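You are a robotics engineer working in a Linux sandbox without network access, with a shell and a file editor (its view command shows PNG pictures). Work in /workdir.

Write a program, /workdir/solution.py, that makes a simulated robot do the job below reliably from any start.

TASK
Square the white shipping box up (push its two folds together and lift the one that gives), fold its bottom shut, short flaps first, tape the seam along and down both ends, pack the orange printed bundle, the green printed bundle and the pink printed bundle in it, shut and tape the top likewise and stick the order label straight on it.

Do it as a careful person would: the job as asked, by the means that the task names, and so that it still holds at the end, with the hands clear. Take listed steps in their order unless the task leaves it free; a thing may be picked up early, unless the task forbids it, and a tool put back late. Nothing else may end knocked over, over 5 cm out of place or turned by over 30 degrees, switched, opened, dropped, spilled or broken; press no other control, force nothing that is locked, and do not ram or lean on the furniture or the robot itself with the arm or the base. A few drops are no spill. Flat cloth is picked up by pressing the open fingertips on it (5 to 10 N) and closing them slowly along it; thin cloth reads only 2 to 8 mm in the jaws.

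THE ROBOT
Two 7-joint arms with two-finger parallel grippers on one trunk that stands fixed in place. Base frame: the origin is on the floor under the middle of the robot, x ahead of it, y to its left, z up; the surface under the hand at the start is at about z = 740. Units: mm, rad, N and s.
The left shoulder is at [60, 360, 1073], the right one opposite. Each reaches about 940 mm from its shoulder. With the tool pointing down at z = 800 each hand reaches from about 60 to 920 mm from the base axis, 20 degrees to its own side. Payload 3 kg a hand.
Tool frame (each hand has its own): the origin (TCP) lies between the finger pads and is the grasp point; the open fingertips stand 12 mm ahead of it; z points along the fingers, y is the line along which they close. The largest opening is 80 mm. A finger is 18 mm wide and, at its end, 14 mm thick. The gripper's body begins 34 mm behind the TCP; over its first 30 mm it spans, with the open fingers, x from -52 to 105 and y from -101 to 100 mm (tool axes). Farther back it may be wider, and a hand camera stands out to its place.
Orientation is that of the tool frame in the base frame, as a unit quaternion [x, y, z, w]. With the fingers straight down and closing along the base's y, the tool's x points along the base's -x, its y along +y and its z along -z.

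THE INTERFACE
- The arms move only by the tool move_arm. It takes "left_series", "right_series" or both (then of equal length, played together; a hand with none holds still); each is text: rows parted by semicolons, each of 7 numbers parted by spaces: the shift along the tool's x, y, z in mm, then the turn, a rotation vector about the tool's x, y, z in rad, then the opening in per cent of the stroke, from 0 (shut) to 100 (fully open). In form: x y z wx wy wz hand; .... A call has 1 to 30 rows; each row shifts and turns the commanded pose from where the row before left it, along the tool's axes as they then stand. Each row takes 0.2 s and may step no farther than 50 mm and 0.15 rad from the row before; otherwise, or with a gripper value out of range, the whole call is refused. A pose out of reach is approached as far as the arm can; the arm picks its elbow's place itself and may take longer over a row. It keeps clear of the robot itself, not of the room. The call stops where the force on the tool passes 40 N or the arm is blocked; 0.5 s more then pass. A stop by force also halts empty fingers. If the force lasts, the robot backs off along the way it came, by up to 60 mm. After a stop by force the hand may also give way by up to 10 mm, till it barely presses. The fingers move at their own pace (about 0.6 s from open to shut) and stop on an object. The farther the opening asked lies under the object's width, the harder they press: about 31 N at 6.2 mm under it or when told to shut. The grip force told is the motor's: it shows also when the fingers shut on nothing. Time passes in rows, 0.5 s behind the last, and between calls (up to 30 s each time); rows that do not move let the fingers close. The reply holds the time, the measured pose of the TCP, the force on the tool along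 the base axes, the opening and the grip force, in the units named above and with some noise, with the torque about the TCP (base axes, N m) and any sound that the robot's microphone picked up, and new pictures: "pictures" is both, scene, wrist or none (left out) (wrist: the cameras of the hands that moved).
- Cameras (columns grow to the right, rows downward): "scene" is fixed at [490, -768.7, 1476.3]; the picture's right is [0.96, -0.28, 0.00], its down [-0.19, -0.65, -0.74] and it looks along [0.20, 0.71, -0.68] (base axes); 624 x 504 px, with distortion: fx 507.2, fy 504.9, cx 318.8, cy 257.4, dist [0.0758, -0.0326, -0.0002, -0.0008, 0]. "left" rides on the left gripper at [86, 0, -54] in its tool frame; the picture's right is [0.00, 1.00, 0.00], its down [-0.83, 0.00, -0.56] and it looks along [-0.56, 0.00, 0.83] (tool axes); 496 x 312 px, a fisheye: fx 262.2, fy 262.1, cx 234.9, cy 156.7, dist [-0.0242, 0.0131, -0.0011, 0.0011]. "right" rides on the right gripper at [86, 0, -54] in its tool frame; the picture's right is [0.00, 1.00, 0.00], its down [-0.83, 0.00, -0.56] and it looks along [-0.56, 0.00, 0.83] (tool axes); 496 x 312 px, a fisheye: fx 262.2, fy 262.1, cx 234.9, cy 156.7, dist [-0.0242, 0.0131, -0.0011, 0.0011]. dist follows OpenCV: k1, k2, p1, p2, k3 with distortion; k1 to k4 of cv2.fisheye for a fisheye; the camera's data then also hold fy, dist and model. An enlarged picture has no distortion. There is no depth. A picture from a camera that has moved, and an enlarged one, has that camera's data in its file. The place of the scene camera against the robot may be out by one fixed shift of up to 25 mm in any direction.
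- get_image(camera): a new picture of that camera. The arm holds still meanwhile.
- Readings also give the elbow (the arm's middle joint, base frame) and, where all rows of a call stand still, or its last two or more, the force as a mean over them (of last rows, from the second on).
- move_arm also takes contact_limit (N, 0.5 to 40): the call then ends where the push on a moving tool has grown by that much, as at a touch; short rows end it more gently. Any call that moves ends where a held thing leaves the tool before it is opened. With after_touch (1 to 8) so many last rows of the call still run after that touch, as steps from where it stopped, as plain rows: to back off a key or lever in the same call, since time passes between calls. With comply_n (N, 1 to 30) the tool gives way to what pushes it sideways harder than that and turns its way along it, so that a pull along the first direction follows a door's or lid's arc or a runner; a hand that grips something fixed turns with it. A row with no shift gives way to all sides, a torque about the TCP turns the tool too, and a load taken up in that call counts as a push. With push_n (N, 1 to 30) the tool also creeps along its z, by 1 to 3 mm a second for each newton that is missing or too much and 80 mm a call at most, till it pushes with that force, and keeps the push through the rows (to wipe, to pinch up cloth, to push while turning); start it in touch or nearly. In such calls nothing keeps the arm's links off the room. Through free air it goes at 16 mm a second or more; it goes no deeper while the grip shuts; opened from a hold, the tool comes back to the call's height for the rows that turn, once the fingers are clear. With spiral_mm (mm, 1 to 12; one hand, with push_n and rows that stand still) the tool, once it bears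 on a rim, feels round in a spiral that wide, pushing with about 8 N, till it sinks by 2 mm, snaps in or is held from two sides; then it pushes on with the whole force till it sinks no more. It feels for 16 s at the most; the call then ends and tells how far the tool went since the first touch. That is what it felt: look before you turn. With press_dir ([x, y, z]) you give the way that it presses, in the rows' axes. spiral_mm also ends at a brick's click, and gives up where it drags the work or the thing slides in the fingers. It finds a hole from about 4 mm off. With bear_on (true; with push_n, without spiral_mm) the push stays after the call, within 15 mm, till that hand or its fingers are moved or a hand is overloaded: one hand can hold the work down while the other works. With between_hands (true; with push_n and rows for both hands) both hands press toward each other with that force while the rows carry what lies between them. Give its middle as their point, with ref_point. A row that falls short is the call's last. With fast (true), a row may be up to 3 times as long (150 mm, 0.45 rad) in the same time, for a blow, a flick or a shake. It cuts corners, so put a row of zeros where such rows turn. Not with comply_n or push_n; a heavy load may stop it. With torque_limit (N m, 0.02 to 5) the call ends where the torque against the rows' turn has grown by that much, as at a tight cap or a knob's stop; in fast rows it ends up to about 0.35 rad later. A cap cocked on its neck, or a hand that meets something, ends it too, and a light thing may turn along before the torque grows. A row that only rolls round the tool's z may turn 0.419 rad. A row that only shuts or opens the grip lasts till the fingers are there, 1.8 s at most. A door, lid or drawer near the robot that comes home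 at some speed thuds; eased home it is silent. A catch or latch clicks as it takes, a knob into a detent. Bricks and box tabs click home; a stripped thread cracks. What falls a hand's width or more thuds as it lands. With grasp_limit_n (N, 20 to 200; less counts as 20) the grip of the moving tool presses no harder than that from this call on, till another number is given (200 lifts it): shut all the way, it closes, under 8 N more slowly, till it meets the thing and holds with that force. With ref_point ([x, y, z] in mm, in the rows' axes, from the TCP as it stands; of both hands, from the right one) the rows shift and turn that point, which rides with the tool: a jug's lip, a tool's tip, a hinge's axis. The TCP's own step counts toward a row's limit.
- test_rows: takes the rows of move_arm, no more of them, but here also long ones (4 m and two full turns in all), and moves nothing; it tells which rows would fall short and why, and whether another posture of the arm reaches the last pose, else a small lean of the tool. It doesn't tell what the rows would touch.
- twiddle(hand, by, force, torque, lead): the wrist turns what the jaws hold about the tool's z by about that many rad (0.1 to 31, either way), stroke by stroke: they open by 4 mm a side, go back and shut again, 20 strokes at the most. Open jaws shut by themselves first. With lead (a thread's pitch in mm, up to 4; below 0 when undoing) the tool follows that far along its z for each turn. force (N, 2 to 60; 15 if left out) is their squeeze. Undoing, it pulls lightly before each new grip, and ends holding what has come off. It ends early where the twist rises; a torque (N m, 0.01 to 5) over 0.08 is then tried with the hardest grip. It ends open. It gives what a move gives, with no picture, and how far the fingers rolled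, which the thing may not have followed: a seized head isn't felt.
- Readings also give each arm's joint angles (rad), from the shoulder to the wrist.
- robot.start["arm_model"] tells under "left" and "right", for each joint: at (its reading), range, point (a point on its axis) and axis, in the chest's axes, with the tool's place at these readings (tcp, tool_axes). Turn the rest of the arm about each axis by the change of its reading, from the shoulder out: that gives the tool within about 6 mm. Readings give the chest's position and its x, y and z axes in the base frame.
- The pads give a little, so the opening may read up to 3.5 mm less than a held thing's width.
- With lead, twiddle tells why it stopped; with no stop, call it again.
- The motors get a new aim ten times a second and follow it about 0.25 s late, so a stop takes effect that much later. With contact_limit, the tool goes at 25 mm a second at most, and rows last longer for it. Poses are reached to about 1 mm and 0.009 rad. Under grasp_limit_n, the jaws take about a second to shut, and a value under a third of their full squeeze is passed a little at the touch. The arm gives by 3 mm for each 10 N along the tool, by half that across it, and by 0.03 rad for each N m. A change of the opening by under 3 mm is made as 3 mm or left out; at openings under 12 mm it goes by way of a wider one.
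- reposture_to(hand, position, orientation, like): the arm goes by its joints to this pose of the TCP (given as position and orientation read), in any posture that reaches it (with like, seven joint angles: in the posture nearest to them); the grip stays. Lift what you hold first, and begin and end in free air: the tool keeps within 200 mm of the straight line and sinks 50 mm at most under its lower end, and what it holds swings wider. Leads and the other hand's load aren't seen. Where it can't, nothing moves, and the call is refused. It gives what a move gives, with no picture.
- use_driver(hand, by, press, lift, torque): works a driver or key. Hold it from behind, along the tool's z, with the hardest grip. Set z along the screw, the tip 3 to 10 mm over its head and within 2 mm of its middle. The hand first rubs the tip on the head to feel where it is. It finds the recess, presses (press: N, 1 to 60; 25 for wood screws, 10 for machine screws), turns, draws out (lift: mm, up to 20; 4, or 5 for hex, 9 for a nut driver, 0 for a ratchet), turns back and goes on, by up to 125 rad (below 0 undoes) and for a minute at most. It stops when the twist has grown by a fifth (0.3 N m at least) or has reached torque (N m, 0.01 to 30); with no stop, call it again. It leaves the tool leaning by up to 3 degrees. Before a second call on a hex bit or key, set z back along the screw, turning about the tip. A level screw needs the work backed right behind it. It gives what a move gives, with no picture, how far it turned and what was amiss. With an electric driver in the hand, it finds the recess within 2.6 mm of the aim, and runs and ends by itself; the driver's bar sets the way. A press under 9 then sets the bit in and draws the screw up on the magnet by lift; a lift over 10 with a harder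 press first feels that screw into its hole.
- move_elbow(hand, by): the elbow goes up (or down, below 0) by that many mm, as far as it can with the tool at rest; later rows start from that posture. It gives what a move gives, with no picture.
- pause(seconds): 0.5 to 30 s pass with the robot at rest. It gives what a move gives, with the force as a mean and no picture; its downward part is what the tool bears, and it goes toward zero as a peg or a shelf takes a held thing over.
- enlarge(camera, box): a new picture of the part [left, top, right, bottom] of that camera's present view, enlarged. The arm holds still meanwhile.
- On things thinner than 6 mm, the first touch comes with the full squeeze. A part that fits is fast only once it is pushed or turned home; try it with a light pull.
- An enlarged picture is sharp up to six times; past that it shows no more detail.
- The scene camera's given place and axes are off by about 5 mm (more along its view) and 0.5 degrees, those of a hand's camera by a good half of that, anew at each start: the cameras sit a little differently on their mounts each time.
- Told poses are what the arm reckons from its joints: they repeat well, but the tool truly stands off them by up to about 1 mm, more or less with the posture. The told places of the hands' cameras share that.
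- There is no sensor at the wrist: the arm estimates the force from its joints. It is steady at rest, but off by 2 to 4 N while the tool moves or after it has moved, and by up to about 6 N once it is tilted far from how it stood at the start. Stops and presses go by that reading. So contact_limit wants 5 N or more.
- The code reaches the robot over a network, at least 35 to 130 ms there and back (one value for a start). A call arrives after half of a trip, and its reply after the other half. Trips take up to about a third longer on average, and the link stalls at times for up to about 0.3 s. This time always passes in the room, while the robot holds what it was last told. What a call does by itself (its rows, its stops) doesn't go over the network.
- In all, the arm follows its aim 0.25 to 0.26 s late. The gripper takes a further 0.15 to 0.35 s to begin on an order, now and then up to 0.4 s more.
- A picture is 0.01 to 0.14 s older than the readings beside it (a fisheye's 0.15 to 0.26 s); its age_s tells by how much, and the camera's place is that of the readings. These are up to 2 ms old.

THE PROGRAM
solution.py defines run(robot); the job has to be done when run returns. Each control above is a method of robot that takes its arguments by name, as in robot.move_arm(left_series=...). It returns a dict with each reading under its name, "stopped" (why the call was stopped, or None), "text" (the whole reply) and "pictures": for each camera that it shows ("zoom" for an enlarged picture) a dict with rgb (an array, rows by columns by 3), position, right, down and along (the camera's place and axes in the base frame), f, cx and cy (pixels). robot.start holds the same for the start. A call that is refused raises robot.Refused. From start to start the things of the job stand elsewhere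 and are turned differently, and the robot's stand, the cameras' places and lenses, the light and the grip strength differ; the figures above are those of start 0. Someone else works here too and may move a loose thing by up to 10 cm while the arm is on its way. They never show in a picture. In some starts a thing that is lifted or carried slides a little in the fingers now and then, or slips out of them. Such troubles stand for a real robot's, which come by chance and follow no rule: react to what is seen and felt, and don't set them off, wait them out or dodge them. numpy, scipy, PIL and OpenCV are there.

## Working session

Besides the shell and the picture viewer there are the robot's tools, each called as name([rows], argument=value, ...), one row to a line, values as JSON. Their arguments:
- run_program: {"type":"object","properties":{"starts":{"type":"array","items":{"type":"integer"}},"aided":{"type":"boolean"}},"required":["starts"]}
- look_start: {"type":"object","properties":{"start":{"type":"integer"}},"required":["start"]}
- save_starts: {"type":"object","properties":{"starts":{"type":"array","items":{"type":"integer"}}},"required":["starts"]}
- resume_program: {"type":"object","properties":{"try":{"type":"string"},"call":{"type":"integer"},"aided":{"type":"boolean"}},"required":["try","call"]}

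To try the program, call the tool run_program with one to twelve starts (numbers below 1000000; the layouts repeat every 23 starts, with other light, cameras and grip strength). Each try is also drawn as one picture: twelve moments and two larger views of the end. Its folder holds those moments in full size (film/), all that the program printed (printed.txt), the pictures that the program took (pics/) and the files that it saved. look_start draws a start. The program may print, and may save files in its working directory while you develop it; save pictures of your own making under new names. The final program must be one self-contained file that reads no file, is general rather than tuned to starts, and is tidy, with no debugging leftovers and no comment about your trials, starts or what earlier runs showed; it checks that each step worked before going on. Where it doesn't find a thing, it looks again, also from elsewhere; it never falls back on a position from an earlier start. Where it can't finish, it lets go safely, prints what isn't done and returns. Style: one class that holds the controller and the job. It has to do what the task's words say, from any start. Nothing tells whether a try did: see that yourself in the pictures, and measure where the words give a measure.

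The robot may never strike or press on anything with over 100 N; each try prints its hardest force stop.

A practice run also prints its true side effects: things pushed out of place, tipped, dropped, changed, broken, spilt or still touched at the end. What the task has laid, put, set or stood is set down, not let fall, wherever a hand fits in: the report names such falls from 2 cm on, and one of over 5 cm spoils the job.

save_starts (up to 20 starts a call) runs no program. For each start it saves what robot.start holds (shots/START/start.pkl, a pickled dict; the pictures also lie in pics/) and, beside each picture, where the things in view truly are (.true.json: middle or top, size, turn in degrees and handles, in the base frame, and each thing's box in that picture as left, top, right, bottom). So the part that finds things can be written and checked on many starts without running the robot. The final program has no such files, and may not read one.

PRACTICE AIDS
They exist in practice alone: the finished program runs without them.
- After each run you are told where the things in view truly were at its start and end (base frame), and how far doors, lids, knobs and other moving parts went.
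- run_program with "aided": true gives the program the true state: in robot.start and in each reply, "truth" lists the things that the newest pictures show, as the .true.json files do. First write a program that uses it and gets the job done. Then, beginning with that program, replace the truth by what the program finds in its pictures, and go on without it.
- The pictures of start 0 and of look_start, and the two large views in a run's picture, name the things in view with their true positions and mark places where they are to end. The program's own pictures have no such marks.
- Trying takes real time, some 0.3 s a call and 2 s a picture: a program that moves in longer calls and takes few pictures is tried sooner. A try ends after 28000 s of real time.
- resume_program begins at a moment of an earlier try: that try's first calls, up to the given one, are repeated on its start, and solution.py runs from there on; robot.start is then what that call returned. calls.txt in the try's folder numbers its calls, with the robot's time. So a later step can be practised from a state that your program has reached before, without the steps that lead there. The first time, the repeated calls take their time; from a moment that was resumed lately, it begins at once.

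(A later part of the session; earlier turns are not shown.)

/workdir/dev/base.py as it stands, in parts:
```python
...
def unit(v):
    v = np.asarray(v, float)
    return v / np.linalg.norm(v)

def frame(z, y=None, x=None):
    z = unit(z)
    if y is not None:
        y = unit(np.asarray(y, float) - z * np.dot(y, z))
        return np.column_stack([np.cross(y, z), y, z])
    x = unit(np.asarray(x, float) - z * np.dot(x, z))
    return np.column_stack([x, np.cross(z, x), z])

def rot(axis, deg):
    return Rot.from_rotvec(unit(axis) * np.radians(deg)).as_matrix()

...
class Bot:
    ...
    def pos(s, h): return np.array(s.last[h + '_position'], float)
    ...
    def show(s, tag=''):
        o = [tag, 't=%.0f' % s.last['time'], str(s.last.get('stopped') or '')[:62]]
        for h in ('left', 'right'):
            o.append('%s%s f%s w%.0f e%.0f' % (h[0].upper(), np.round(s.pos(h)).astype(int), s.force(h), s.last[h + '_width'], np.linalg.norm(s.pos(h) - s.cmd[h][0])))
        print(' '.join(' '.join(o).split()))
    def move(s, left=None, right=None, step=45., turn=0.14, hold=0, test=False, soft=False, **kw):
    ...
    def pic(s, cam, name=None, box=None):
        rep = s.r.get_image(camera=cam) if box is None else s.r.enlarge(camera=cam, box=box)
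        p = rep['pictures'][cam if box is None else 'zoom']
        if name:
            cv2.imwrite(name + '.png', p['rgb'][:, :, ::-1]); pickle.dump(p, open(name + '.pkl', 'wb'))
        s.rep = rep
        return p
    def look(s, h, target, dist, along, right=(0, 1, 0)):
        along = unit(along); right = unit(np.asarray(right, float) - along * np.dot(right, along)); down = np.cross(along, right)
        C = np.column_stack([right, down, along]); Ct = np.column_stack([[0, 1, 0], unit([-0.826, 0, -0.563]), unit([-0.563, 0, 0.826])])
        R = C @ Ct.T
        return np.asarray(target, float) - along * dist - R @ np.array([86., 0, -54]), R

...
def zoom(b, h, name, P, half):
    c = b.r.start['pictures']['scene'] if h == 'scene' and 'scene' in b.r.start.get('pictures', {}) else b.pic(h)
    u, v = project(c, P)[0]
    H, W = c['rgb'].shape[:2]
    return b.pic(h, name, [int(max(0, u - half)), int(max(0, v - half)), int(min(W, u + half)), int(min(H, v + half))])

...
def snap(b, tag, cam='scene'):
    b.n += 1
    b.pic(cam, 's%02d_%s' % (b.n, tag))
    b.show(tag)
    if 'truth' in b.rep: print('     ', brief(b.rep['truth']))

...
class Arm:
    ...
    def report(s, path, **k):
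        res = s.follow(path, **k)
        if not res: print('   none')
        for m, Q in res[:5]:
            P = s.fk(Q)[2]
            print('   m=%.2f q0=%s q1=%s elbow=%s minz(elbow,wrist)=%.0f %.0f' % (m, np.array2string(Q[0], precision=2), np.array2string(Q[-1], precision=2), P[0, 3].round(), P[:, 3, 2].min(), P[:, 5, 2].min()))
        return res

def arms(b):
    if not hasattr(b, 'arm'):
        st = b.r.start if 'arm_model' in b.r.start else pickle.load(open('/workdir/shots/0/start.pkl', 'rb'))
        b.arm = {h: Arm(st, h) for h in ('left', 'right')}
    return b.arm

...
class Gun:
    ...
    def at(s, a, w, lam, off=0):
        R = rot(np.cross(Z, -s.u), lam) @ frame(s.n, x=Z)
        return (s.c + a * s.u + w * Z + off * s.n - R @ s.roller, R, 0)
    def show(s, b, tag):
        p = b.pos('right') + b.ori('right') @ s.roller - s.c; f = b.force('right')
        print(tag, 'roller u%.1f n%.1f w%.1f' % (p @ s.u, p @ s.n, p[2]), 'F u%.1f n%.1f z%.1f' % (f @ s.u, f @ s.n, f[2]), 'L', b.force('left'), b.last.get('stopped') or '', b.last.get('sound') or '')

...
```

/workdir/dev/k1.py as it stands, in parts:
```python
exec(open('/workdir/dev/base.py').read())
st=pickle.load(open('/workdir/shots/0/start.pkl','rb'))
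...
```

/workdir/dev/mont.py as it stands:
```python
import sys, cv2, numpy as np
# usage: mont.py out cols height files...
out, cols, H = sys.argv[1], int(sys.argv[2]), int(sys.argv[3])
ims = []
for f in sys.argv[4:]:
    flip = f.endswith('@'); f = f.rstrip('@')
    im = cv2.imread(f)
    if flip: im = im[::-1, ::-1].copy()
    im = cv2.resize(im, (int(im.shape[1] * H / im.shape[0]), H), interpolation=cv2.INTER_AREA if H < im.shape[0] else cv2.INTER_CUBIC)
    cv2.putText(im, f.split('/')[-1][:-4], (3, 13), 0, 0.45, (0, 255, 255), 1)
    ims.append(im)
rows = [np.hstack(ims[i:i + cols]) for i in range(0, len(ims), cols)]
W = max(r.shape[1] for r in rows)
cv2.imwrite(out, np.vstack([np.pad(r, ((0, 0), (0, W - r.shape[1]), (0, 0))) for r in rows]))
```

resume_program(try="030_start0", call=101, aided=true)

```text
start 0: the program ran to its end; ended at 365 s after 27 calls; force stops 0; side effects: order box back bottom is still touched; order box front bottom is still touched; tape gun is still touched; picture: runs/032_start0/film.png
truly, at the start (base frame, mm): white shipping box middle [703.0, 70.0, 742.0], turned -90.0 degrees; orange printed bundle middle [728.0, 265.0, 754.0], turned 1.0 degrees; white shipping box inside top [663.0, 70.0, 823.0], turned -90.0 degrees; green printed bundle middle [734.0, 340.0, 754.0], turned -1.0 degrees; pink printed bundle middle [692.0, 502.0, 754.0], turned 147.0 degrees; order label middle [773.0, -465.0, 815.0], turned -90.0 degrees; white shipping box right bottom flap middle [621.0, -145.0, 745.0], turned to -0.0 degrees (shut 90.0, open 0.0); white shipping box right wall middle [703.0, -145.0, 745.0], turned to 2.0 degrees (shut 90.0, open 0.0); red tape gun middle [742.0, -326.0, 769.0], turned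 2.0 degrees; white shipping box back bottom flap middle [617.0, -90.0, 751.0], turned to 0.0 degrees (shut 90.0, open 0.0); white shipping box back wall middle [703.0, -90.0, 751.0], turned to 178.0 degrees (shut 90.0, open 0.0); white shipping box right top flap middle [785.0, -145.0, 745.0], turned to -0.0 degrees (shut 90.0, open 0.0); white shipping box back top flap middle [789.0, -90.0, 751.0], turned to 0.0 degrees (shut 90.0, open 0.0); white shipping box left bottom flap middle [621.0, 125.0, 748.0], turned to 0.0 degrees (shut 90.0, open 0.0); label feeder middle [799.0, -465.0, 777.0], turned -90.0 degrees; white shipping box left wall middle [703.0, 125.0, 748.0], turned to 2.0 degrees (shut 90.0, open 0.0)
truly, at the end (base frame, mm): white shipping box middle [626.0, -166.0, 866.0], turned -20.0 degrees; orange printed bundle middle [728.0, 265.0, 754.0], turned 1.0 degrees; green printed bundle middle [734.0, 340.0, 754.0], turned -1.0 degrees; pink printed bundle middle [692.0, 502.0, 754.0], turned 147.0 degrees; order label middle [773.0, -465.0, 815.0], turned -90.0 degrees; white shipping box left bottom flap middle [564.0, -58.0, 905.0], turned to 94.6 degrees (shut 90.0, open 0.0); white shipping box left wall middle [526.0, -44.0, 866.0], turned to 88.9 degrees (shut 90.0, open 0.0); red tape gun middle [704.0, -105.0, 1067.0], turned 74.0 degrees; white shipping box front bottom flap middle [640.0, -128.0, 912.0], turned to 90.5 degrees (shut 90.0, open 0.0); white shipping box back bottom flap middle [670.0, -51.0, 912.0], turned to 90.5 degrees (shut 90.0, open 0.0); white shipping box left top flap middle [526.0, -44.0, 784.0], turned to 0.0 degrees (shut 90.0, open 0.0); white shipping box back wall middle [684.0, -13.0, 866.0], turned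 to 91.1 degrees (shut 90.0, open 0.0); white shipping box front top flap middle [626.0, -166.0, 780.0], turned to 1.0 degrees (shut 90.0, open 0.0); white shipping box right bottom flap middle [746.0, -121.0, 906.0], turned to 93.5 degrees (shut 90.0, open 0.0); white shipping box right wall middle [784.0, -136.0, 866.0], turned to 88.9 degrees (shut 90.0, open 0.0); white shipping box right top flap middle [784.0, -136.0, 784.0], turned to 0.0 degrees (shut 90.0, open 0.0)
truly, parts that move: white shipping box right bottom flap turns from 90 (shut) to 0 (open) degrees: -0 at the start, -0 to 93.5 on the way, 93.5 at the end; white shipping box right wall turns from 90 (shut) to 0 (open) degrees: 2 at the start, 2 to 89 on the way, 88.9 at the end; white shipping box back bottom flap turns from 90 (shut) to 0 (open) degrees: 0 at the start, 0 to 90.5 on the way, 90.5 at the end; white shipping box back wall turns from 90 (shut) to 0 (open) degrees: 178 at the start, 91 to 178 on the way, 91.1 at the end; white shipping box right top flap turns from 90 (shut) to 0 (open) degrees: -0 at the start, -0 to -0 on the way, 0 at the end; white shipping box back top flap turns from 90 (shut) to 0 (open) degrees: 0 at the start, 0 to 0 on the way, 0 at the end; white shipping box left bottom flap turns from 90 (shut) to 0 (open) degrees: 0 at the start, 0 to 94.6 on the way, 94.6 at the end; white shipping box left wall turns from 90 (shut) to 0 (open) degrees: 2 at the start, 2 to 89 on the way, 88.9 at the end
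0 47 [[768.0, -207.0, 1186.0]] in tool [35.6 -0.6  0.4] [-58.3  17.5   2.8]
   gun [778.0, -234.0, 1103.0] 68.0 92 [[760.0, -231.0, 1197.0]] in tool [36.  -0.5  0.2] [-58.   17.3   4.1]
[[-0.   0.9  0.3]
 [ 0.  -0.3  0.9]
 [ 1.   0.  -0. ]] [[ 0.   0.9  0.3]
 [ 0.  -0.3  0.9]
 [ 1.   0.   0. ]]
[0.255, 0.801, -0.312, 1.354, 1.967, 1.358, 1.012]
start t=347 L[554 -54 929] f[-0.6 2.1 10.1] w48 e0 R[ 851 -162 1061] f[-3.5 -0.4 -7.3] w22 e2
      BOX[626, -166, 866] y-20 t90 Bw=91 bbf=90 fbf=90 ftf=1 lbf=95 ltf=0 lw=89 rtf=0 rw=89
   gun [868.0, -165.0, 1003.0] 71.0 92 [[851.0, -162.0, 1096.0]] in tool [35.4  0.2  0.7] [-57.6  17.3   3.4]
in155 roller u156.6 n0.3 w-54.5 F u-2.5 n-1.7 z-7.8 L [-0.6  2.3 10.2]  
in152 roller u152.4 n0.2 w-54.5 F u-2.6 n-1.6 z-7.8 L [-0.7  2.4 10.3]  
in149 roller u151.3 n0.9 w-54.2 F u-1.2 n-1.8 z-7.7 L [-0.7  2.2 10.2]  
in146 roller u150.7 n0.8 w-54.6 F u0.7 n-1.9 z-7.8 L [-0.8  2.3 10.3]  
wall t=354 L[554 -54 929] f[-0.8 2.3 10.3] w48 e0 R[ 824 -152 1060] f[ 0. -2. -7.8] w22 e2
      BOX[626, -166, 866] y-20 t90 Bw=91 bbf=90 fbf=90 ftf=1 lbf=95 ltf=0 lw=89 rtf=0 rw=89
up roller u150.3 n0.6 w-4.0 F u1.2 n-1.4 z-7.7 L [-0.7  2.1 10. ]  
up t=357 L[554 -54 929] f[-0.7 2.1 10. ] w48 e0 R[ 824 -152 1110] f[ 0.7 -1.7 -7.7] w22 e2
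      BOX[626, -166, 866] y-20 t90 Bw=91 bbf=90 fbf=90 ftf=1 lbf=95 ltf=0 lw=89 rbf=94 rw=89
corner roller u138.9 n0.1 w10.6 F u-0.9 n-2.1 z-8.3 L [-1.   2.2 10.4]  
corner t=359 L[554 -54 929] f[-1. 2.2 10.4] w48 e0 R[ 816 -150 1124] f[-1.6 -1.7 -8.3] w22 e1
      BOX[626, -166, 866] y-20 t90 Bw=91 bbf=90 fbf=90 ftf=1 lbf=95 ltf=0 lw=89 rbf=94 rw=89
   sound: heard rip
top100 roller u100.2 n0.7 w11.2 F u-1.6 n-2.5 z-1.8 L [-0.2  1.7 10. ]  
   sound: heard rip
top50 roller u50.8 n0.4 w11.3 F u-0.3 n-2.1 z-1.4 L [0.  1.5 9.8]  
   sound: heard rip
top0 roller u1.0 n0.6 w11.1 F u-0.6 n-2.8 z-2.1 L [-0.2  1.7  9.9]  
top t=365 L[554 -54 928] f[-0.2 1.7 9.9] w48 e0 R[ 687 -101 1125] f[-1.5 -2.4 -2.1] w22 e2
      BOX[626, -166, 866] y-20 t90 Bw=91 bbf=90 fbf=90 ftf=1 lbf=95 ltf=0 lw=89 rbf=94 rtf=0 rw=89
   gun [704.0, -105.0, 1067.0] 74.0 92 [[687.0, -102.0, 1160.0]] in tool [35.2  0.4 -0.5] [-57.8  17.5   2.5]
 0.236, -0.26, 2.026, 1.957, 1.216, 0.836]
right_elbow: [206.9, -318.9, 1362.0]
right joints allow a turn about the tool's z of: [1.222, -4.363]
chest position: [-0.4, -0.0, 1073.1]
chest axes: [[1.0, 0.0, 0.0003], [0.0, 1.0, 0.0], [-0.0003, 0.0, 1.0]]
heard: rip
stops so far: 2, the hardest at 49 N
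```

```bash
cd /workdir; ls runs/032_start0; python dev/mont.py /tmp/m.png 2 500 runs/032_start0/s02_wall.png runs/032_start0/s04_corner.png runs/032_start0/s05_top.png runs/032_start0/z1.png; head -12 runs/032_start0/printed.txt; tail -4 runs/032_start0/calls.txt
```

```text
calls.txt
film
film.png
pics
printed.txt
s01_start.pkl
s01_start.png
s02_wall.pkl
s02_wall.png
s03_up.pkl
s03_up.png
s04_corner.pkl
s04_corner.png
s05_top.pkl
s05_top.png
solution.py
z1.pkl
z1.png
   gun [743.0, -329.0, 999.0] 0.0 0 [[649.0, -347.0, 999.0]] in tool [35.7 -0.4  1. ] [-58.4  17.    1. ]
   gun [758.0, -283.0, 1128.0] 0.0 1 [[664.0, -301.0, 1129.0]] in tool [36.   0.2  0.7] [-58.  18.   2.]
   gun [747.0, -338.0, 1128.0] -55.0 1 [[679.0, -271.0, 1130.0]] in tool [36.6  0.3  0.4] [-57.4  17.    2. ]
   gun [696.0, -360.0, 1128.0] -110.0 1 [[712.0, -266.0, 1130.0]] in tool [36.2 -0.   0.5] [-57.7  17.    2.3]
   gun [763.0, -274.0, 1118.0] -110.0 47 [[768.0, -207.0, 1186.0]] in tool [35.6 -0.6  0.4] [-58.3  17.5   2.8]
   gun [778.0, -234.0, 1103.0] 68.0 92 [[760.0, -231.0, 1197.0]] in tool [36.  -0.5  0.2] [-58.   17.3   4.1]
[[-0.   0.9  0.3]
 [ 0.  -0.3  0.9]
 [ 1.   0.  -0. ]] [[ 0.   0.9  0.3]
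 [ 0.  -0.3  0.9]
 [ 1.   0.   0. ]]
[0.255, 0.801, -0.312, 1.354, 1.967, 1.358, 1.012]
125 362.9 s move_arm
126 365.1 s move_arm
127 365.1 s get_image
128 365.2 s enlarge
```

View /tmp/m.png

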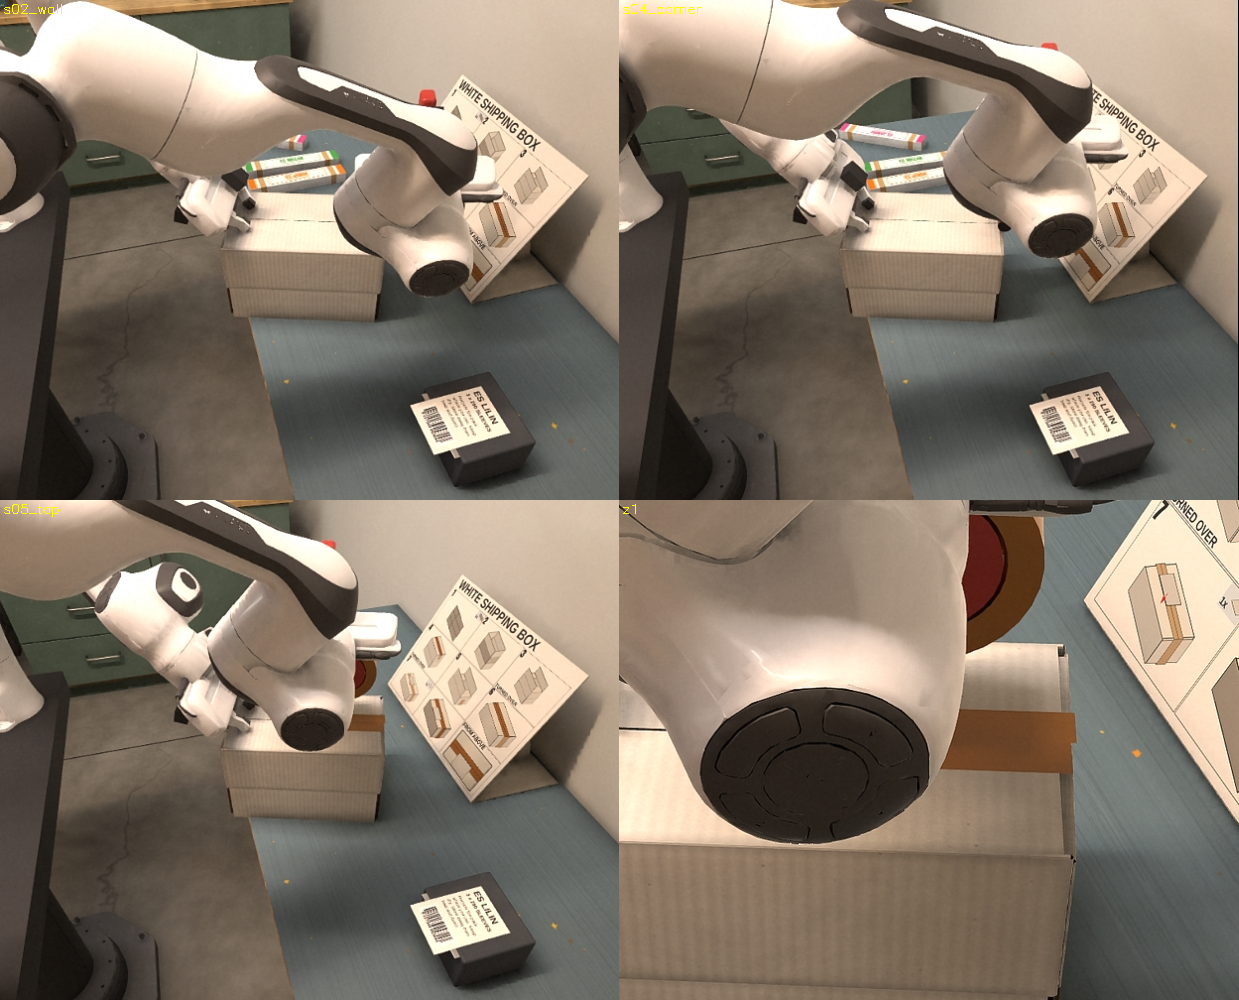

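View /workdir/runs/032_start0/film.png

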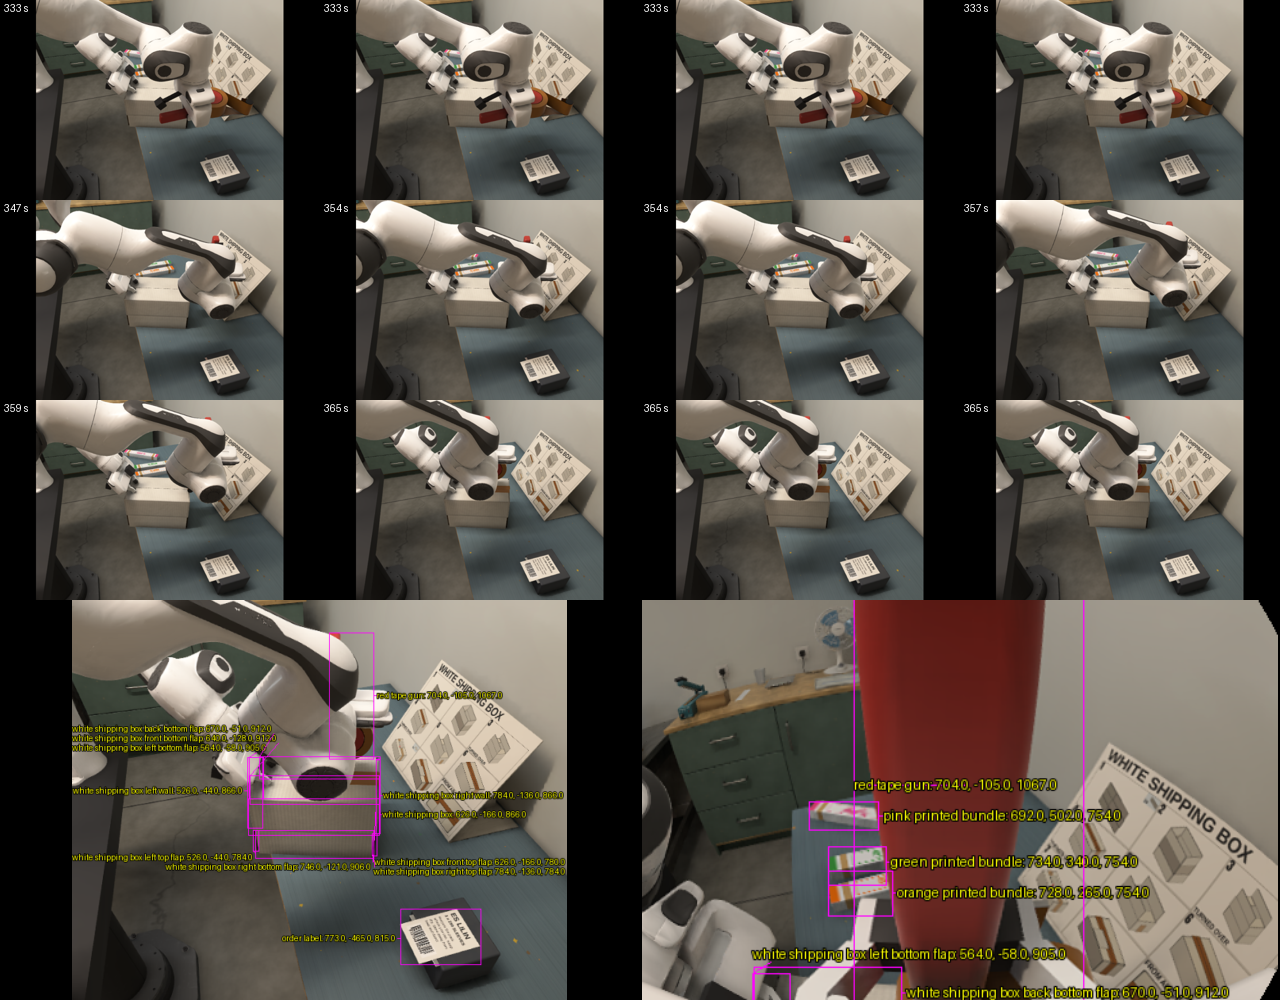

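```bash
cd /workdir; cat > dev/e1.py <<'EOF'
def job(b, robot):
    b.grip['left'] = 60
    G = Gun([654.5, -90, 913.7], 20)
    b.cmd['right'] = G.at(0, 10, 0)[:2]
    b.move(left=[(b.pos('left') + [-40, 20, 40],), ([520, 200, 1050],)])
    snap(b, 'rel')
    p, R = b.look('left', G.c + 138 * G.u - 30 * Z, 260, [-0.45, -0.7, -0.5], right=[-1, 0.6, 0])
    print(p)
    arms(b)['left'].report([(p, R)])
    p2, R2 = b.look('left', G.c - 40 * G.u, 280, [0.3, -0.9, -0.25], right=[-1, 0, 0])
    b.move(left=([700, 300, 1100], R2)); b.move(left=(p2, R2)); b.pic('left', 'l1')
    b.move(left=[([750, 250, 1050], R), (p, R)], soft=True); b.show('look'); b.pic('left', 'l2'); zoom(b, 'left', 'l3', G.c + 138 * G.u - 30 * Z, 50)
EOF
cat dev/base.py dev/e1.py > solution.py; python - <<'EOF'
exec(open('/workdir/dev/base.py').read())
st=pickle.load(open('/workdir/shots/0/start.pkl','rb'))
class R_: start=st
b=Bot(R_)
G = Gun([654.5, -90, 913.7], 20)
A=Arm(st,'left')
for al,d in (([-0.45,-0.7,-0.5],260),([-0.25,-0.8,-0.5],300),([-0.1,-0.9,-0.4],300),([-0.1,-0.9,-0.4],200)):
  for right in ([-1,0.6,0],[1,-0.6,0]):
    p,R=b.look('left', G.c + 138 * G.u - 30 * Z, d, al, right=right); print(al,right,p,R[:,2], unit(al)@G.u); A.report([(p,R)])
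EOF
```

```text
[-0.45, -0.7, -0.5] [-1, 0.6, 0] [872.3   1.1 934.8] [-0.5 -0.8  0.1] -0.18896062001255715
   none
[-0.45, -0.7, -0.5] [1, -0.6, 0] [ 850.8  -34.8 1004.5] [-0.2 -0.3 -0.9] -0.18896062001255715
   none
[-0.25, -0.8, -0.5] [-1, 0.6, 0] [848.1  50.7 955.1] [-0.4 -0.9  0.1] 0.03964600726372194
   none
[-0.25, -0.8, -0.5] [1, -0.6, 0] [ 826.2   14.2 1024.4] [-0.1 -0.4 -0.9] 0.03964600726372194
   none
[-0.1, -0.9, -0.4] [-1, 0.6, 0] [814.2  66.2 930.8] [-0.2 -1.   0.2] 0.21601997706330034
   none
[-0.1, -0.9, -0.4] [1, -0.6, 0] [ 795.9   35.7 1003.9] [ 0.  -0.5 -0.8] 0.21601997706330034
   m=0.92 q0=[ 0.38  0.81 -0.1   1.13  0.69  1.07 -1.78] q1=[ 0.38  0.81 -0.1   1.13  0.69  1.07 -1.78] elbow=[ 328.  262. 1232.] minz(elbow,wrist)=1232 1173
   m=0.68 q0=[-0.25  1.05  0.99  1.15 -0.34  0.99 -1.35] q1=[-0.25  1.05  0.99  1.15 -0.34  0.99 -1.35] elbow=[ 365.  365. 1190.] minz(elbow,wrist)=1190 1154
   m=0.59 q0=[-2.27 -1.1   2.02  1.08  1.52  1.45 -1.94] q1=[-2.27 -1.1   2.02  1.08  1.52  1.45 -1.94] elbow=[ 310.  180. 1183.] minz(elbow,wrist)=1183 1180
   m=0.07 q0=[ 2.79 -1.32 -1.75  1.11 -0.84  1.13 -1.17] q1=[ 2.79 -1.32 -1.75  1.11 -0.84  1.13 -1.17] elbow=[ 379.  390. 1138.] minz(elbow,wrist)=1138 1147
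[-0.1, -0.9, -0.4] [-1, 0.6, 0] [804.1 -24.7 890.3] [-0.2 -1.   0.2] 0.21601997706330034
   none
[-0.1, -0.9, -0.4] [1, -0.6, 0] [785.8 -55.2 963.5] [ 0.  -0.5 -0.8] 0.21601997706330034
   m=0.76 q0=[ 0.35  0.97  0.16  0.98  0.45  0.96 -1.6 ] q1=[ 0.35  0.97  0.16  0.98  0.45  0.96 -1.6 ] elbow=[ 344.  243. 1185.] minz(elbow,wrist)=1185 1124
   m=0.59 q0=[ 0.82  1.13 -0.86  0.92  1.36  1.26 -1.8 ] q1=[ 0.82  1.13 -0.86  0.92  1.36  1.26 -1.8 ] elbow=[ 316.  176. 1158.] minz(elbow,wrist)=1158 1133
   m=0.53 q0=[-2.27 -1.2   2.13  0.91  1.51  1.32 -1.8 ] q1=[-2.27 -1.2   2.13  0.91  1.51  1.32 -1.8 ] elbow=[ 313.  168. 1148.] minz(elbow,wrist)=1148 1134
   m=0.49 q0=[-0.07  1.24  1.07  0.97 -0.56  0.98 -1.22] q1=[-0.07  1.24  1.07  0.97 -0.56  0.98 -1.22] elbow=[ 376.  310. 1138.] minz(elbow,wrist)=1138 1108
```

```bash
cd /workdir; cat > dev/e1.py <<'EOF'
def job(b, robot):
    b.grip['left'] = 60
    G = Gun([654.5, -90, 913.7], 20); u, n = G.u, G.n
    b.cmd['right'] = G.at(0, 10, 0)[:2]
    b.move(left=[(b.pos('left') - 30 * u + [0, 0, 30],), (b.pos('left') - 40 * u + 200 * n + [0, 0, 60],)])
    snap(b, 'rel')
    def hold(w, a=60, t=35):
        R = rot(np.cross(Z, n), t) @ frame(-Z, x=n)
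        return (G.c + a * u + 58 * n + w * Z - R @ [9, 0, 12], R, 40)
    p, R, _ = hold(30)
    b.move(left=[(p + 120 * n + 50 * Z, R, 40), hold(30)]); b.move(left=hold(-7), step=6); snap(b, 'hold')
    for a, l in ((-40, 10), (-80, 25), (-120, 40), (-138.5, 50)):
        b.move(right=G.at(a, 10, l), step=8, hold=1); G.show(b, 'top%d' % a)
    snap(b, 'edge')
    for seg in ((15, 30, 45), (60, 75, 90)):
        b.move(right=[G.at(-138.5 - (10 - 4 * t / 90) * np.sin(np.radians(t)), -3 + (13 - 7 * t / 90) * np.cos(np.radians(t)), 55) for t in seg], step=3, hold=1); G.show(b, 'corner')
    for w in (-20, -40, -58):
        b.move(right=G.at(-144.5, w, 55), step=5, hold=1); G.show(b, 'down%d' % w)
    snap(b, 'down'); zoom(b, 'scene', 'z1', G.c - 140 * G.u, 70)
    print(b.last['right_joint angles'])
EOF
cat dev/base.py dev/e1.py > solution.py
```

```text
(no output)
```

resume_program(try="032_start0", call=126, aided=true)

```text
start 0: the program ran to its end; ended at 395 s after 18 calls; force stops 0; side effects: order box back bottom is still touched; tape gun is still touched; picture: runs/033_start0/film.png
truly, at the start (base frame, mm): white shipping box middle [703.0, 70.0, 742.0], turned -90.0 degrees; orange printed bundle middle [728.0, 265.0, 754.0], turned 1.0 degrees; white shipping box inside top [663.0, 70.0, 823.0], turned -90.0 degrees; green printed bundle middle [734.0, 340.0, 754.0], turned -1.0 degrees; pink printed bundle middle [692.0, 502.0, 754.0], turned 147.0 degrees; order label middle [773.0, -465.0, 815.0], turned -90.0 degrees; white shipping box right bottom flap middle [621.0, -145.0, 745.0], turned to -0.0 degrees (shut 90.0, open 0.0); white shipping box right wall middle [703.0, -145.0, 745.0], turned to 2.0 degrees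 (shut 90.0, open 0.0); red tape gun middle [742.0, -326.0, 769.0], turned 2.0 degrees; white shipping box back bottom flap middle [617.0, -90.0, 751.0], turned to 0.0 degrees (shut 90.0, open 0.0); white shipping box back wall middle [703.0, -90.0, 751.0], turned to 178.0 degrees (shut 90.0, open 0.0); white shipping box right top flap middle [785.0, -145.0, 745.0], turned to -0.0 degrees (shut 90.0, open 0.0); white shipping box back top flap middle [789.0, -90.0, 751.0], turned to 0.0 degrees (shut 90.0, open 0.0); white shipping box left bottom flap middle [621.0, 125.0, 748.0], turned to 0.0 degrees (shut 90.0, open 0.0); label feeder middle [799.0, -465.0, 777.0], turned -90.0 degrees; white shipping box left wall middle [703.0, 125.0, 748.0], turned to 2.0 degrees (shut 90.0, open 0.0)
truly, at the end (base frame, mm): white shipping box middle [638.0, -168.0, 866.0], turned -18.0 degrees; orange printed bundle middle [728.0, 265.0, 754.0], turned 1.0 degrees; white shipping box inside top [663.0, -90.0, 906.0], turned -18.0 degrees; green printed bundle middle [734.0, 340.0, 754.0], turned -1.0 degrees; pink printed bundle middle [692.0, 502.0, 754.0], turned 147.0 degrees; order label middle [773.0, -465.0, 815.0], turned -90.0 degrees; white shipping box back bottom flap middle [676.0, -51.0, 912.0], turned to 90.5 degrees (shut 90.0, open 0.0); red tape gun middle [417.0, 1.0, 1008.0], turned -21.0 degrees; white shipping box right bottom flap middle [755.0, -119.0, 906.0], turned to 93.7 degrees (shut 90.0, open 0.0); white shipping box back wall middle [689.0, -13.0, 866.0], turned to 90.5 degrees (shut 90.0, open 0.0); white shipping box right wall middle [794.0, -132.0, 866.0], turned to 89.5 degrees (shut 90.0, open 0.0); white shipping box front bottom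 flap middle [650.0, -130.0, 912.0], turned to 90.5 degrees (shut 90.0, open 0.0); white shipping box back top flap middle [688.0, -14.0, 780.0], turned to 1.3 degrees (shut 90.0, open 0.0); white shipping box left bottom flap middle [571.0, -61.0, 905.0], turned to 94.5 degrees (shut 90.0, open 0.0); white shipping box right top flap middle [793.0, -132.0, 784.0], turned to 0.0 degrees (shut 90.0, open 0.0); white shipping box front top flap middle [638.0, -168.0, 780.0], turned to 0.1 degrees (shut 90.0, open 0.0)
truly, parts that move: white shipping box right bottom flap turns from 90 (shut) to 0 (open) degrees: -0 at the start, -0 to 93.7 on the way, 93.7 at the end; white shipping box right wall turns from 90 (shut) to 0 (open) degrees: 2 at the start, 2 to 89.5 on the way, 89.5 at the end; white shipping box back bottom flap turns from 90 (shut) to 0 (open) degrees: 0 at the start, 0 to 90.5 on the way, 90.5 at the end; white shipping box back wall turns from 90 (shut) to 0 (open) degrees: 178 at the start, 90.5 to 178 on the way, 90.5 at the end; white shipping box right top flap turns from 90 (shut) to 0 (open) degrees: -0 at the start, -0 to -0 on the way, 0 at the end; white shipping box back top flap turns from 90 (shut) to 0 (open) degrees: 0 at the start, 0 to 1.3 on the way, 1.3 at the end; white shipping box left bottom flap turns from 90 (shut) to 0 (open) degrees: 0 at the start, 0 to 94.6 on the way, 94.5 at the end; white shipping box left wall turns from 90 (shut) to 0 (open) degrees: 2 at the start, 2 to 89.5 on the way, 89.5 at the end
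rel t=368 L[585 147 983] f[ 0.5 2.1 -2.6] w48 e6 R[ 687 -101 1125] f[-3.3 -1.4 -5.9] w22 e2
      BOX[625, -165, 866] y-20 t90 Bw=91 bbf=90 fbf=90 lbf=95 ltf=0 lw=89 rbf=94 rtf=0 rw=89
hold t=374 L[731 -56 929] f[-8.9 3.4 23.9] w32 e7 R[ 686 -102 1125] f[-2.3 -0.5 -5.9] w22 e2
      BOX[625, -165, 866] y-20 t90 Bw=91 bbf=90 fbf=90 ftf=1 lbf=94 lw=89 rbf=94 rtf=0 rw=89
   sound: heard rip, rip
top-40 roller u-38.5 n1.3 w11.3 F u-1.2 n-2.0 z-1.1 L [-8.5  3.1 23.8]  
   sound: heard rip, rip
top-80 roller u-77.9 n0.7 w11.4 F u-1.5 n-2.0 z-2.7 L [-8.3  3.3 23.8]  
   sound: heard rip, rip
top-120 roller u-117.3 n1.5 w11.4 F u-1.3 n-1.7 z-5.0 L [-8.3  2.9 24. ]  
top-138 roller u-137.3 n1.3 w11.2 F u-2.8 n-1.2 z-5.0 L [-7.8  2.9 23.7]  
edge t=386 L[731 -56 929] f[-7.8 2.9 23.7] w32 e7 R[ 402 3 1079] f[-3.1 -0.2 -5. ] w22 e2
      BOX[625, -165, 866] y-20 t90 Bw=91 bbf=90 fbf=90 ftf=1 lbf=94 lw=89 rbf=94 rtf=0 rw=89
corner roller u-145.3 n0.7 w4.9 F u-6.8 n-3.1 z-1.6 L [-6.8  2.3 23.5]  
corner roller u-145.3 n1.9 w4.7 F u-12.7 n-2.5 z6.4 L [-5.8  2.2 22.9]  
down-20 roller u-148.5 n9.3 w-7.7 F u-24.9 n-2.0 z17.0 L [ 5.9 -3.1 20.5]  
down-40 roller u-150.0 n9.2 w-27.7 F u-29.7 n-2.8 z15.0 L [ 9.8 -3.6 19.5]  
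down-58 roller u-150.2 n9.3 w-46.8 F u-30.7 n-2.1 z13.5 L [10.9 -3.9 19.2]  
down t=394 L[736 -54 929] f[10.9 -3.9 19.2] w31 e9 R[ 374 17 1004] f[-29.6 8.5 13.5] w28 e13
      BOX[638, -168, 866] y-18 t90 Bw=90 bbf=90 fbf=90 ftf=0 lbf=94 lw=90 rbf=94 rtf=0 rw=90
[0.667, -0.093, 0.021, 2.786, 2.546, 1.21, -0.747]
```

```bash
cd /workdir; python dev/mont.py /tmp/m.png 2 500 runs/033_start0/s02_hold.png runs/033_start0/s03_edge.png runs/033_start0/s04_down.png runs/033_start0/z1.png; cat runs/033_start0/calls.txt | tail -20
```

```text
125 362.9 s move_arm
126 365.1 s move_arm
127 367.6 s move_arm
128 367.6 s get_image
129 372.5 s move_arm
130 374.4 s move_arm
131 374.5 s get_image
132 377.3 s move_arm
133 380.4 s move_arm
134 383.6 s move_arm
135 385.7 s move_arm
136 385.8 s get_image
137 388.4 s move_arm
138 389.7 s move_arm
139 391.4 s move_arm
140 393.0 s move_arm
141 394.5 s move_arm
142 394.6 s get_image
143 394.7 s get_image
144 394.7 s enlarge
```

View /tmp/m.png

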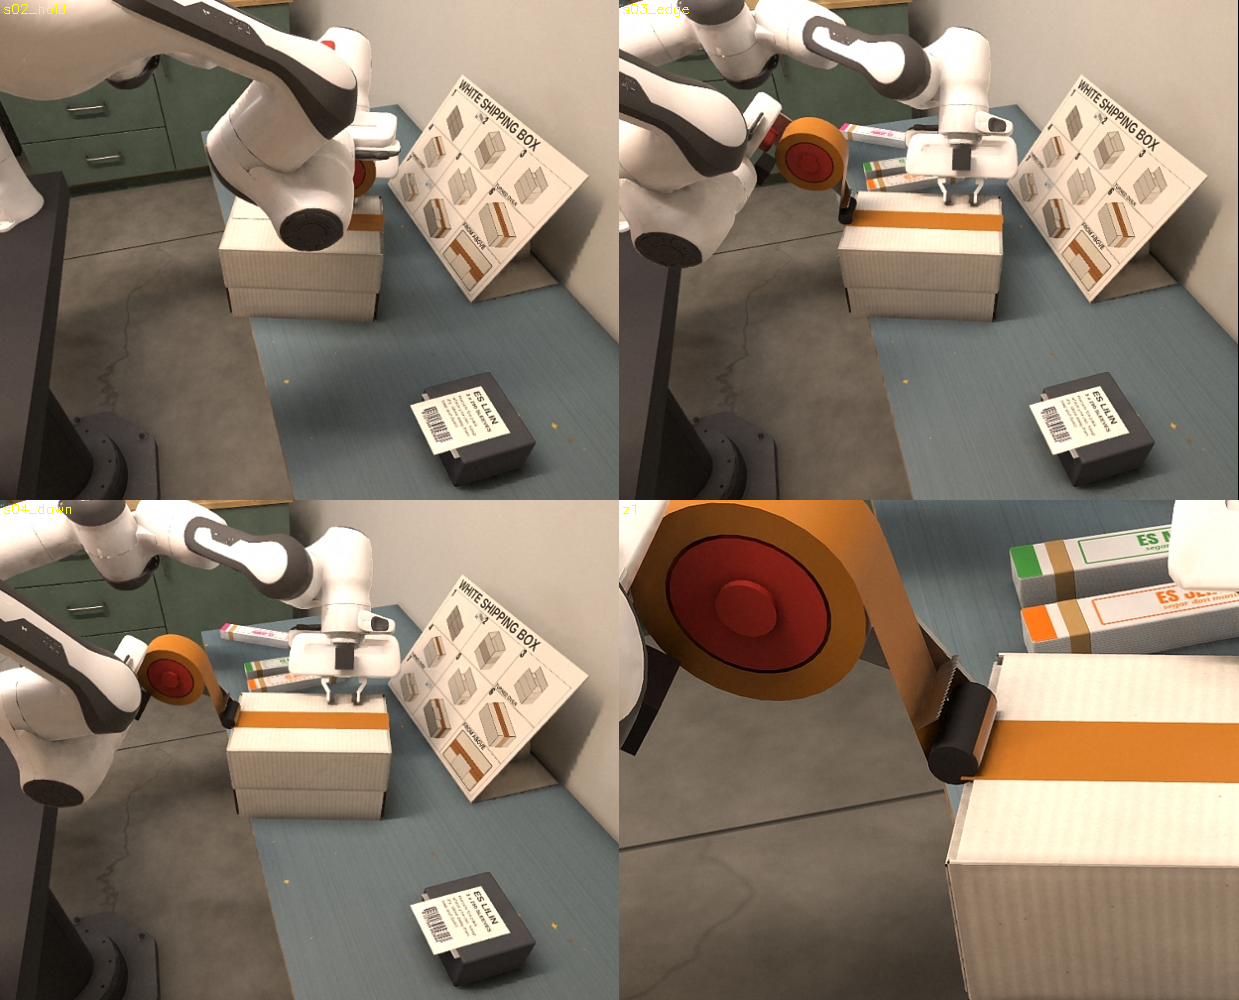

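```bash
cd /workdir; cat > dev/e1.py <<'EOF'
def job(b, robot):
    b.grip['left'] = 40
    G = Gun([654.5, -90, 913.7], 20); u, n = G.u, G.n
    b.cmd['right'] = G.at(-138.5, 10, 50)[:2]
    b.move(right=[G.at(-138.5 - 12 * np.sin(np.radians(t)), -4.7 + 12 * np.cos(np.radians(t)) + 3 * (t < 20), 55) for t in (15, 30, 45, 60, 75, 90)] + [G.at(-151, -12, 55)], step=3, hold=1); G.show(b, 'corner')
    zoom(b, 'scene', 'z1', G.c - 140 * G.u, 50)
    for a in (-149.5, -148, -146.5):
        b.move(right=G.at(a, -12, 55), step=5, hold=2); G.show(b, 'in')
    for w in (-25, -40, -58):
        b.move(right=G.at(-146.5, w, 55), step=5, hold=1); G.show(b, 'down%d' % w)
    snap(b, 'down'); zoom(b, 'scene', 'z2', G.c - 140 * G.u, 50)
    for l in (45, 40, 35, 30, 25, 20):
        bl = -11 * np.sin(np.radians(l)) + 26 * np.cos(np.radians(l))
        b.move(right=G.at(-138.5 + 3 - max(12, bl), -60, l), step=5, turn=0.03, hold=1); G.show(b, 'lean%d' % l)
    zoom(b, 'scene', 'z3', G.c - 140 * G.u, 50)
    b.move(right=G.at(-200, -60, 20), step=5); G.show(b, 'off')
    zoom(b, 'scene', 'z4', G.c - 140 * G.u, 70)
EOF
cat dev/base.py dev/e1.py > solution.py
```

```text
(no output)
```

resume_program(try="033_start0", call=136, aided=true)

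```text
start 0: the program ran to its end; ended at 411 s after 19 calls; force stops 0; side effects: order box back bottom is still touched; tape gun is still touched; picture: runs/034_start0/film.png
truly, at the start (base frame, mm): white shipping box middle [703.0, 70.0, 742.0], turned -90.0 degrees; orange printed bundle middle [728.0, 265.0, 754.0], turned 1.0 degrees; white shipping box inside top [663.0, 70.0, 823.0], turned -90.0 degrees; green printed bundle middle [734.0, 340.0, 754.0], turned -1.0 degrees; pink printed bundle middle [692.0, 502.0, 754.0], turned 147.0 degrees; order label middle [773.0, -465.0, 815.0], turned -90.0 degrees; white shipping box right bottom flap middle [621.0, -145.0, 745.0], turned to -0.0 degrees (shut 90.0, open 0.0); white shipping box right wall middle [703.0, -145.0, 745.0], turned to 2.0 degrees (shut 90.0, open 0.0); red tape gun middle [742.0, -326.0, 769.0], turned 2.0 degrees; white shipping box back bottom flap middle [617.0, -90.0, 751.0], turned to 0.0 degrees (shut 90.0, open 0.0); white shipping box back wall middle [703.0, -90.0, 751.0], turned to 178.0 degrees (shut 90.0, open 0.0); white shipping box right top flap middle [785.0, -145.0, 745.0], turned to -0.0 degrees (shut 90.0, open 0.0); white shipping box back top flap middle [789.0, -90.0, 751.0], turned to 0.0 degrees (shut 90.0, open 0.0); white shipping box left bottom flap middle [621.0, 125.0, 748.0], turned to 0.0 degrees (shut 90.0, open 0.0); label feeder middle [799.0, -465.0, 777.0], turned -90.0 degrees; white shipping box left wall middle [703.0, 125.0, 748.0], turned to 2.0 degrees (shut 90.0, open 0.0)
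truly, at the end (base frame, mm): white shipping box middle [626.0, -165.0, 866.0], turned -20.0 degrees; orange printed bundle middle [728.0, 265.0, 754.0], turned 1.0 degrees; white shipping box inside top [653.0, -88.0, 906.0], turned -20.0 degrees; green printed bundle middle [734.0, 340.0, 754.0], turned -1.0 degrees; pink printed bundle middle [692.0, 502.0, 754.0], turned 147.0 degrees; order label middle [773.0, -465.0, 815.0], turned -90.0 degrees; white shipping box back bottom flap middle [669.0, -50.0, 912.0], turned to 90.5 degrees (shut 90.0, open 0.0); white shipping box right bottom flap middle [745.0, -120.0, 906.0], turned to 93.5 degrees (shut 90.0, open 0.0); red tape gun middle [466.0, -20.0, 1005.0], turned -20.0 degrees; white shipping box back wall middle [683.0, -12.0, 866.0], turned to 91.1 degrees (shut 90.0, open 0.0); white shipping box right wall middle [783.0, -134.0, 866.0], turned to 88.9 degrees (shut 90.0, open 0.0); white shipping box front bottom flap middle [639.0, -127.0, 912.0], turned to 90.4 degrees (shut 90.0, open 0.0); white shipping box left bottom flap middle [563.0, -57.0, 905.0], turned to 94.5 degrees (shut 90.0, open 0.0); white shipping box right top flap middle [783.0, -134.0, 784.0], turned to 0.0 degrees (shut 90.0, open 0.0); white shipping box left wall middle [525.0, -43.0, 866.0], turned to 88.9 degrees (shut 90.0, open 0.0); white shipping box front top flap middle [626.0, -165.0, 780.0], turned to 0.6 degrees (shut 90.0, open 0.0)
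truly, parts that move: white shipping box right bottom flap turns from 90 (shut) to 0 (open) degrees: -0 at the start, -0 to 93.5 on the way, 93.5 at the end; white shipping box right wall turns from 90 (shut) to 0 (open) degrees: 2 at the start, 2 to 88.9 on the way, 88.9 at the end; white shipping box back bottom flap turns from 90 (shut) to 0 (open) degrees: 0 at the start, 0 to 90.5 on the way, 90.5 at the end; white shipping box back wall turns from 90 (shut) to 0 (open) degrees: 178 at the start, 91.1 to 178 on the way, 91.1 at the end; white shipping box right top flap turns from 90 (shut) to 0 (open) degrees: -0 at the start, -0 to -0 on the way, 0 at the end; white shipping box back top flap turns from 90 (shut) to 0 (open) degrees: 0 at the start, 0 to 0 on the way, 0 at the end; white shipping box left bottom flap turns from 90 (shut) to 0 (open) degrees: 0 at the start, 0 to 94.6 on the way, 94.5 at the end; white shipping box left wall turns from 90 (shut) to 0 (open) degrees: 2 at the start, 2 to 88.9 on the way, 88.9 at the end
corner roller u-151.8 n1.3 w-13.5 F u-2.0 n-1.6 z-8.5 L [-7.4  2.6 23.8]  
in roller u-151.4 n1.0 w-14.3 F u-3.6 n-1.6 z-8.6 L [-7.3  2.6 23.6]  
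in roller u-150.9 n1.3 w-15.1 F u-5.2 n-1.8 z-8.7 L [-6.9  2.4 23.6]  
   sound: heard rip
in roller u-150.4 n1.2 w-15.0 F u-6.2 n-1.9 z-8.7 L [-6.7  2.1 23.5]  
   sound: heard rip
down-25 roller u-150.0 n1.7 w-28.2 F u-5.0 n-1.9 z-8.5 L [-6.5  2.  23.6]  
   sound: heard rip
down-40 roller u-149.5 n1.1 w-42.7 F u-5.0 n-1.2 z-8.2 L [-6.4  1.9 23.4]  
down-58 roller u-149.7 n2.2 w-61.3 F u-5.8 n-1.9 z-8.3 L [-6.5  1.9 23.9]  
down t=398 L[731 -56 928] f[-6.5 1.9 23.9] w32 e0 R[381 11 998] f[-6.1 0.2 -8.3] w22 e2
      BOX[625, -165, 866] y-20 t90 Bw=91 bbf=90 fbf=90 ftf=1 lbf=94 lw=89 rbf=94 rtf=0 rw=89
lean45 roller u-149.1 n1.6 w-61.0 F u-3.6 n-1.2 z-9.2 L [-6.3  2.1 23.7]  
   sound: heard snap
lean40 roller u-150.7 n1.2 w-60.7 F u-5.3 n-1.9 z-8.2 L [-4.8  1.  23.5]  
lean35 roller u-154.8 n2.3 w-59.6 F u-10.0 n-1.6 z-4.2 L [-4.2  0.8 23.3]  
lean30 roller u-157.7 n3.3 w-57.9 F u-10.7 n-1.1 z-1.6 L [-3.9  0.8 23.4]  
lean25 roller u-159.6 n3.7 w-56.8 F u-12.6 n-1.5 z1.6 L [-3.4  0.5 23.2]  
lean20 roller u-161.6 n4.7 w-54.3 F u-13.2 n-1.2 z3.8 L [-3.2  0.5 23.1]  
off roller u-198.7 n1.3 w-59.2 F u-1.6 n-2.7 z-8.9 L [-4.6  1.2 23.9]
```

```bash
cd /workdir; python dev/mont.py /tmp/m.png 2 450 runs/034_start0/z1.png runs/034_start0/z2.png runs/034_start0/z3.png runs/034_start0/z4.png; cat runs/034_start0/calls.txt | tail -3
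```

```text
153 408.5 s enlarge
154 410.9 s move_arm
155 410.9 s enlarge
```

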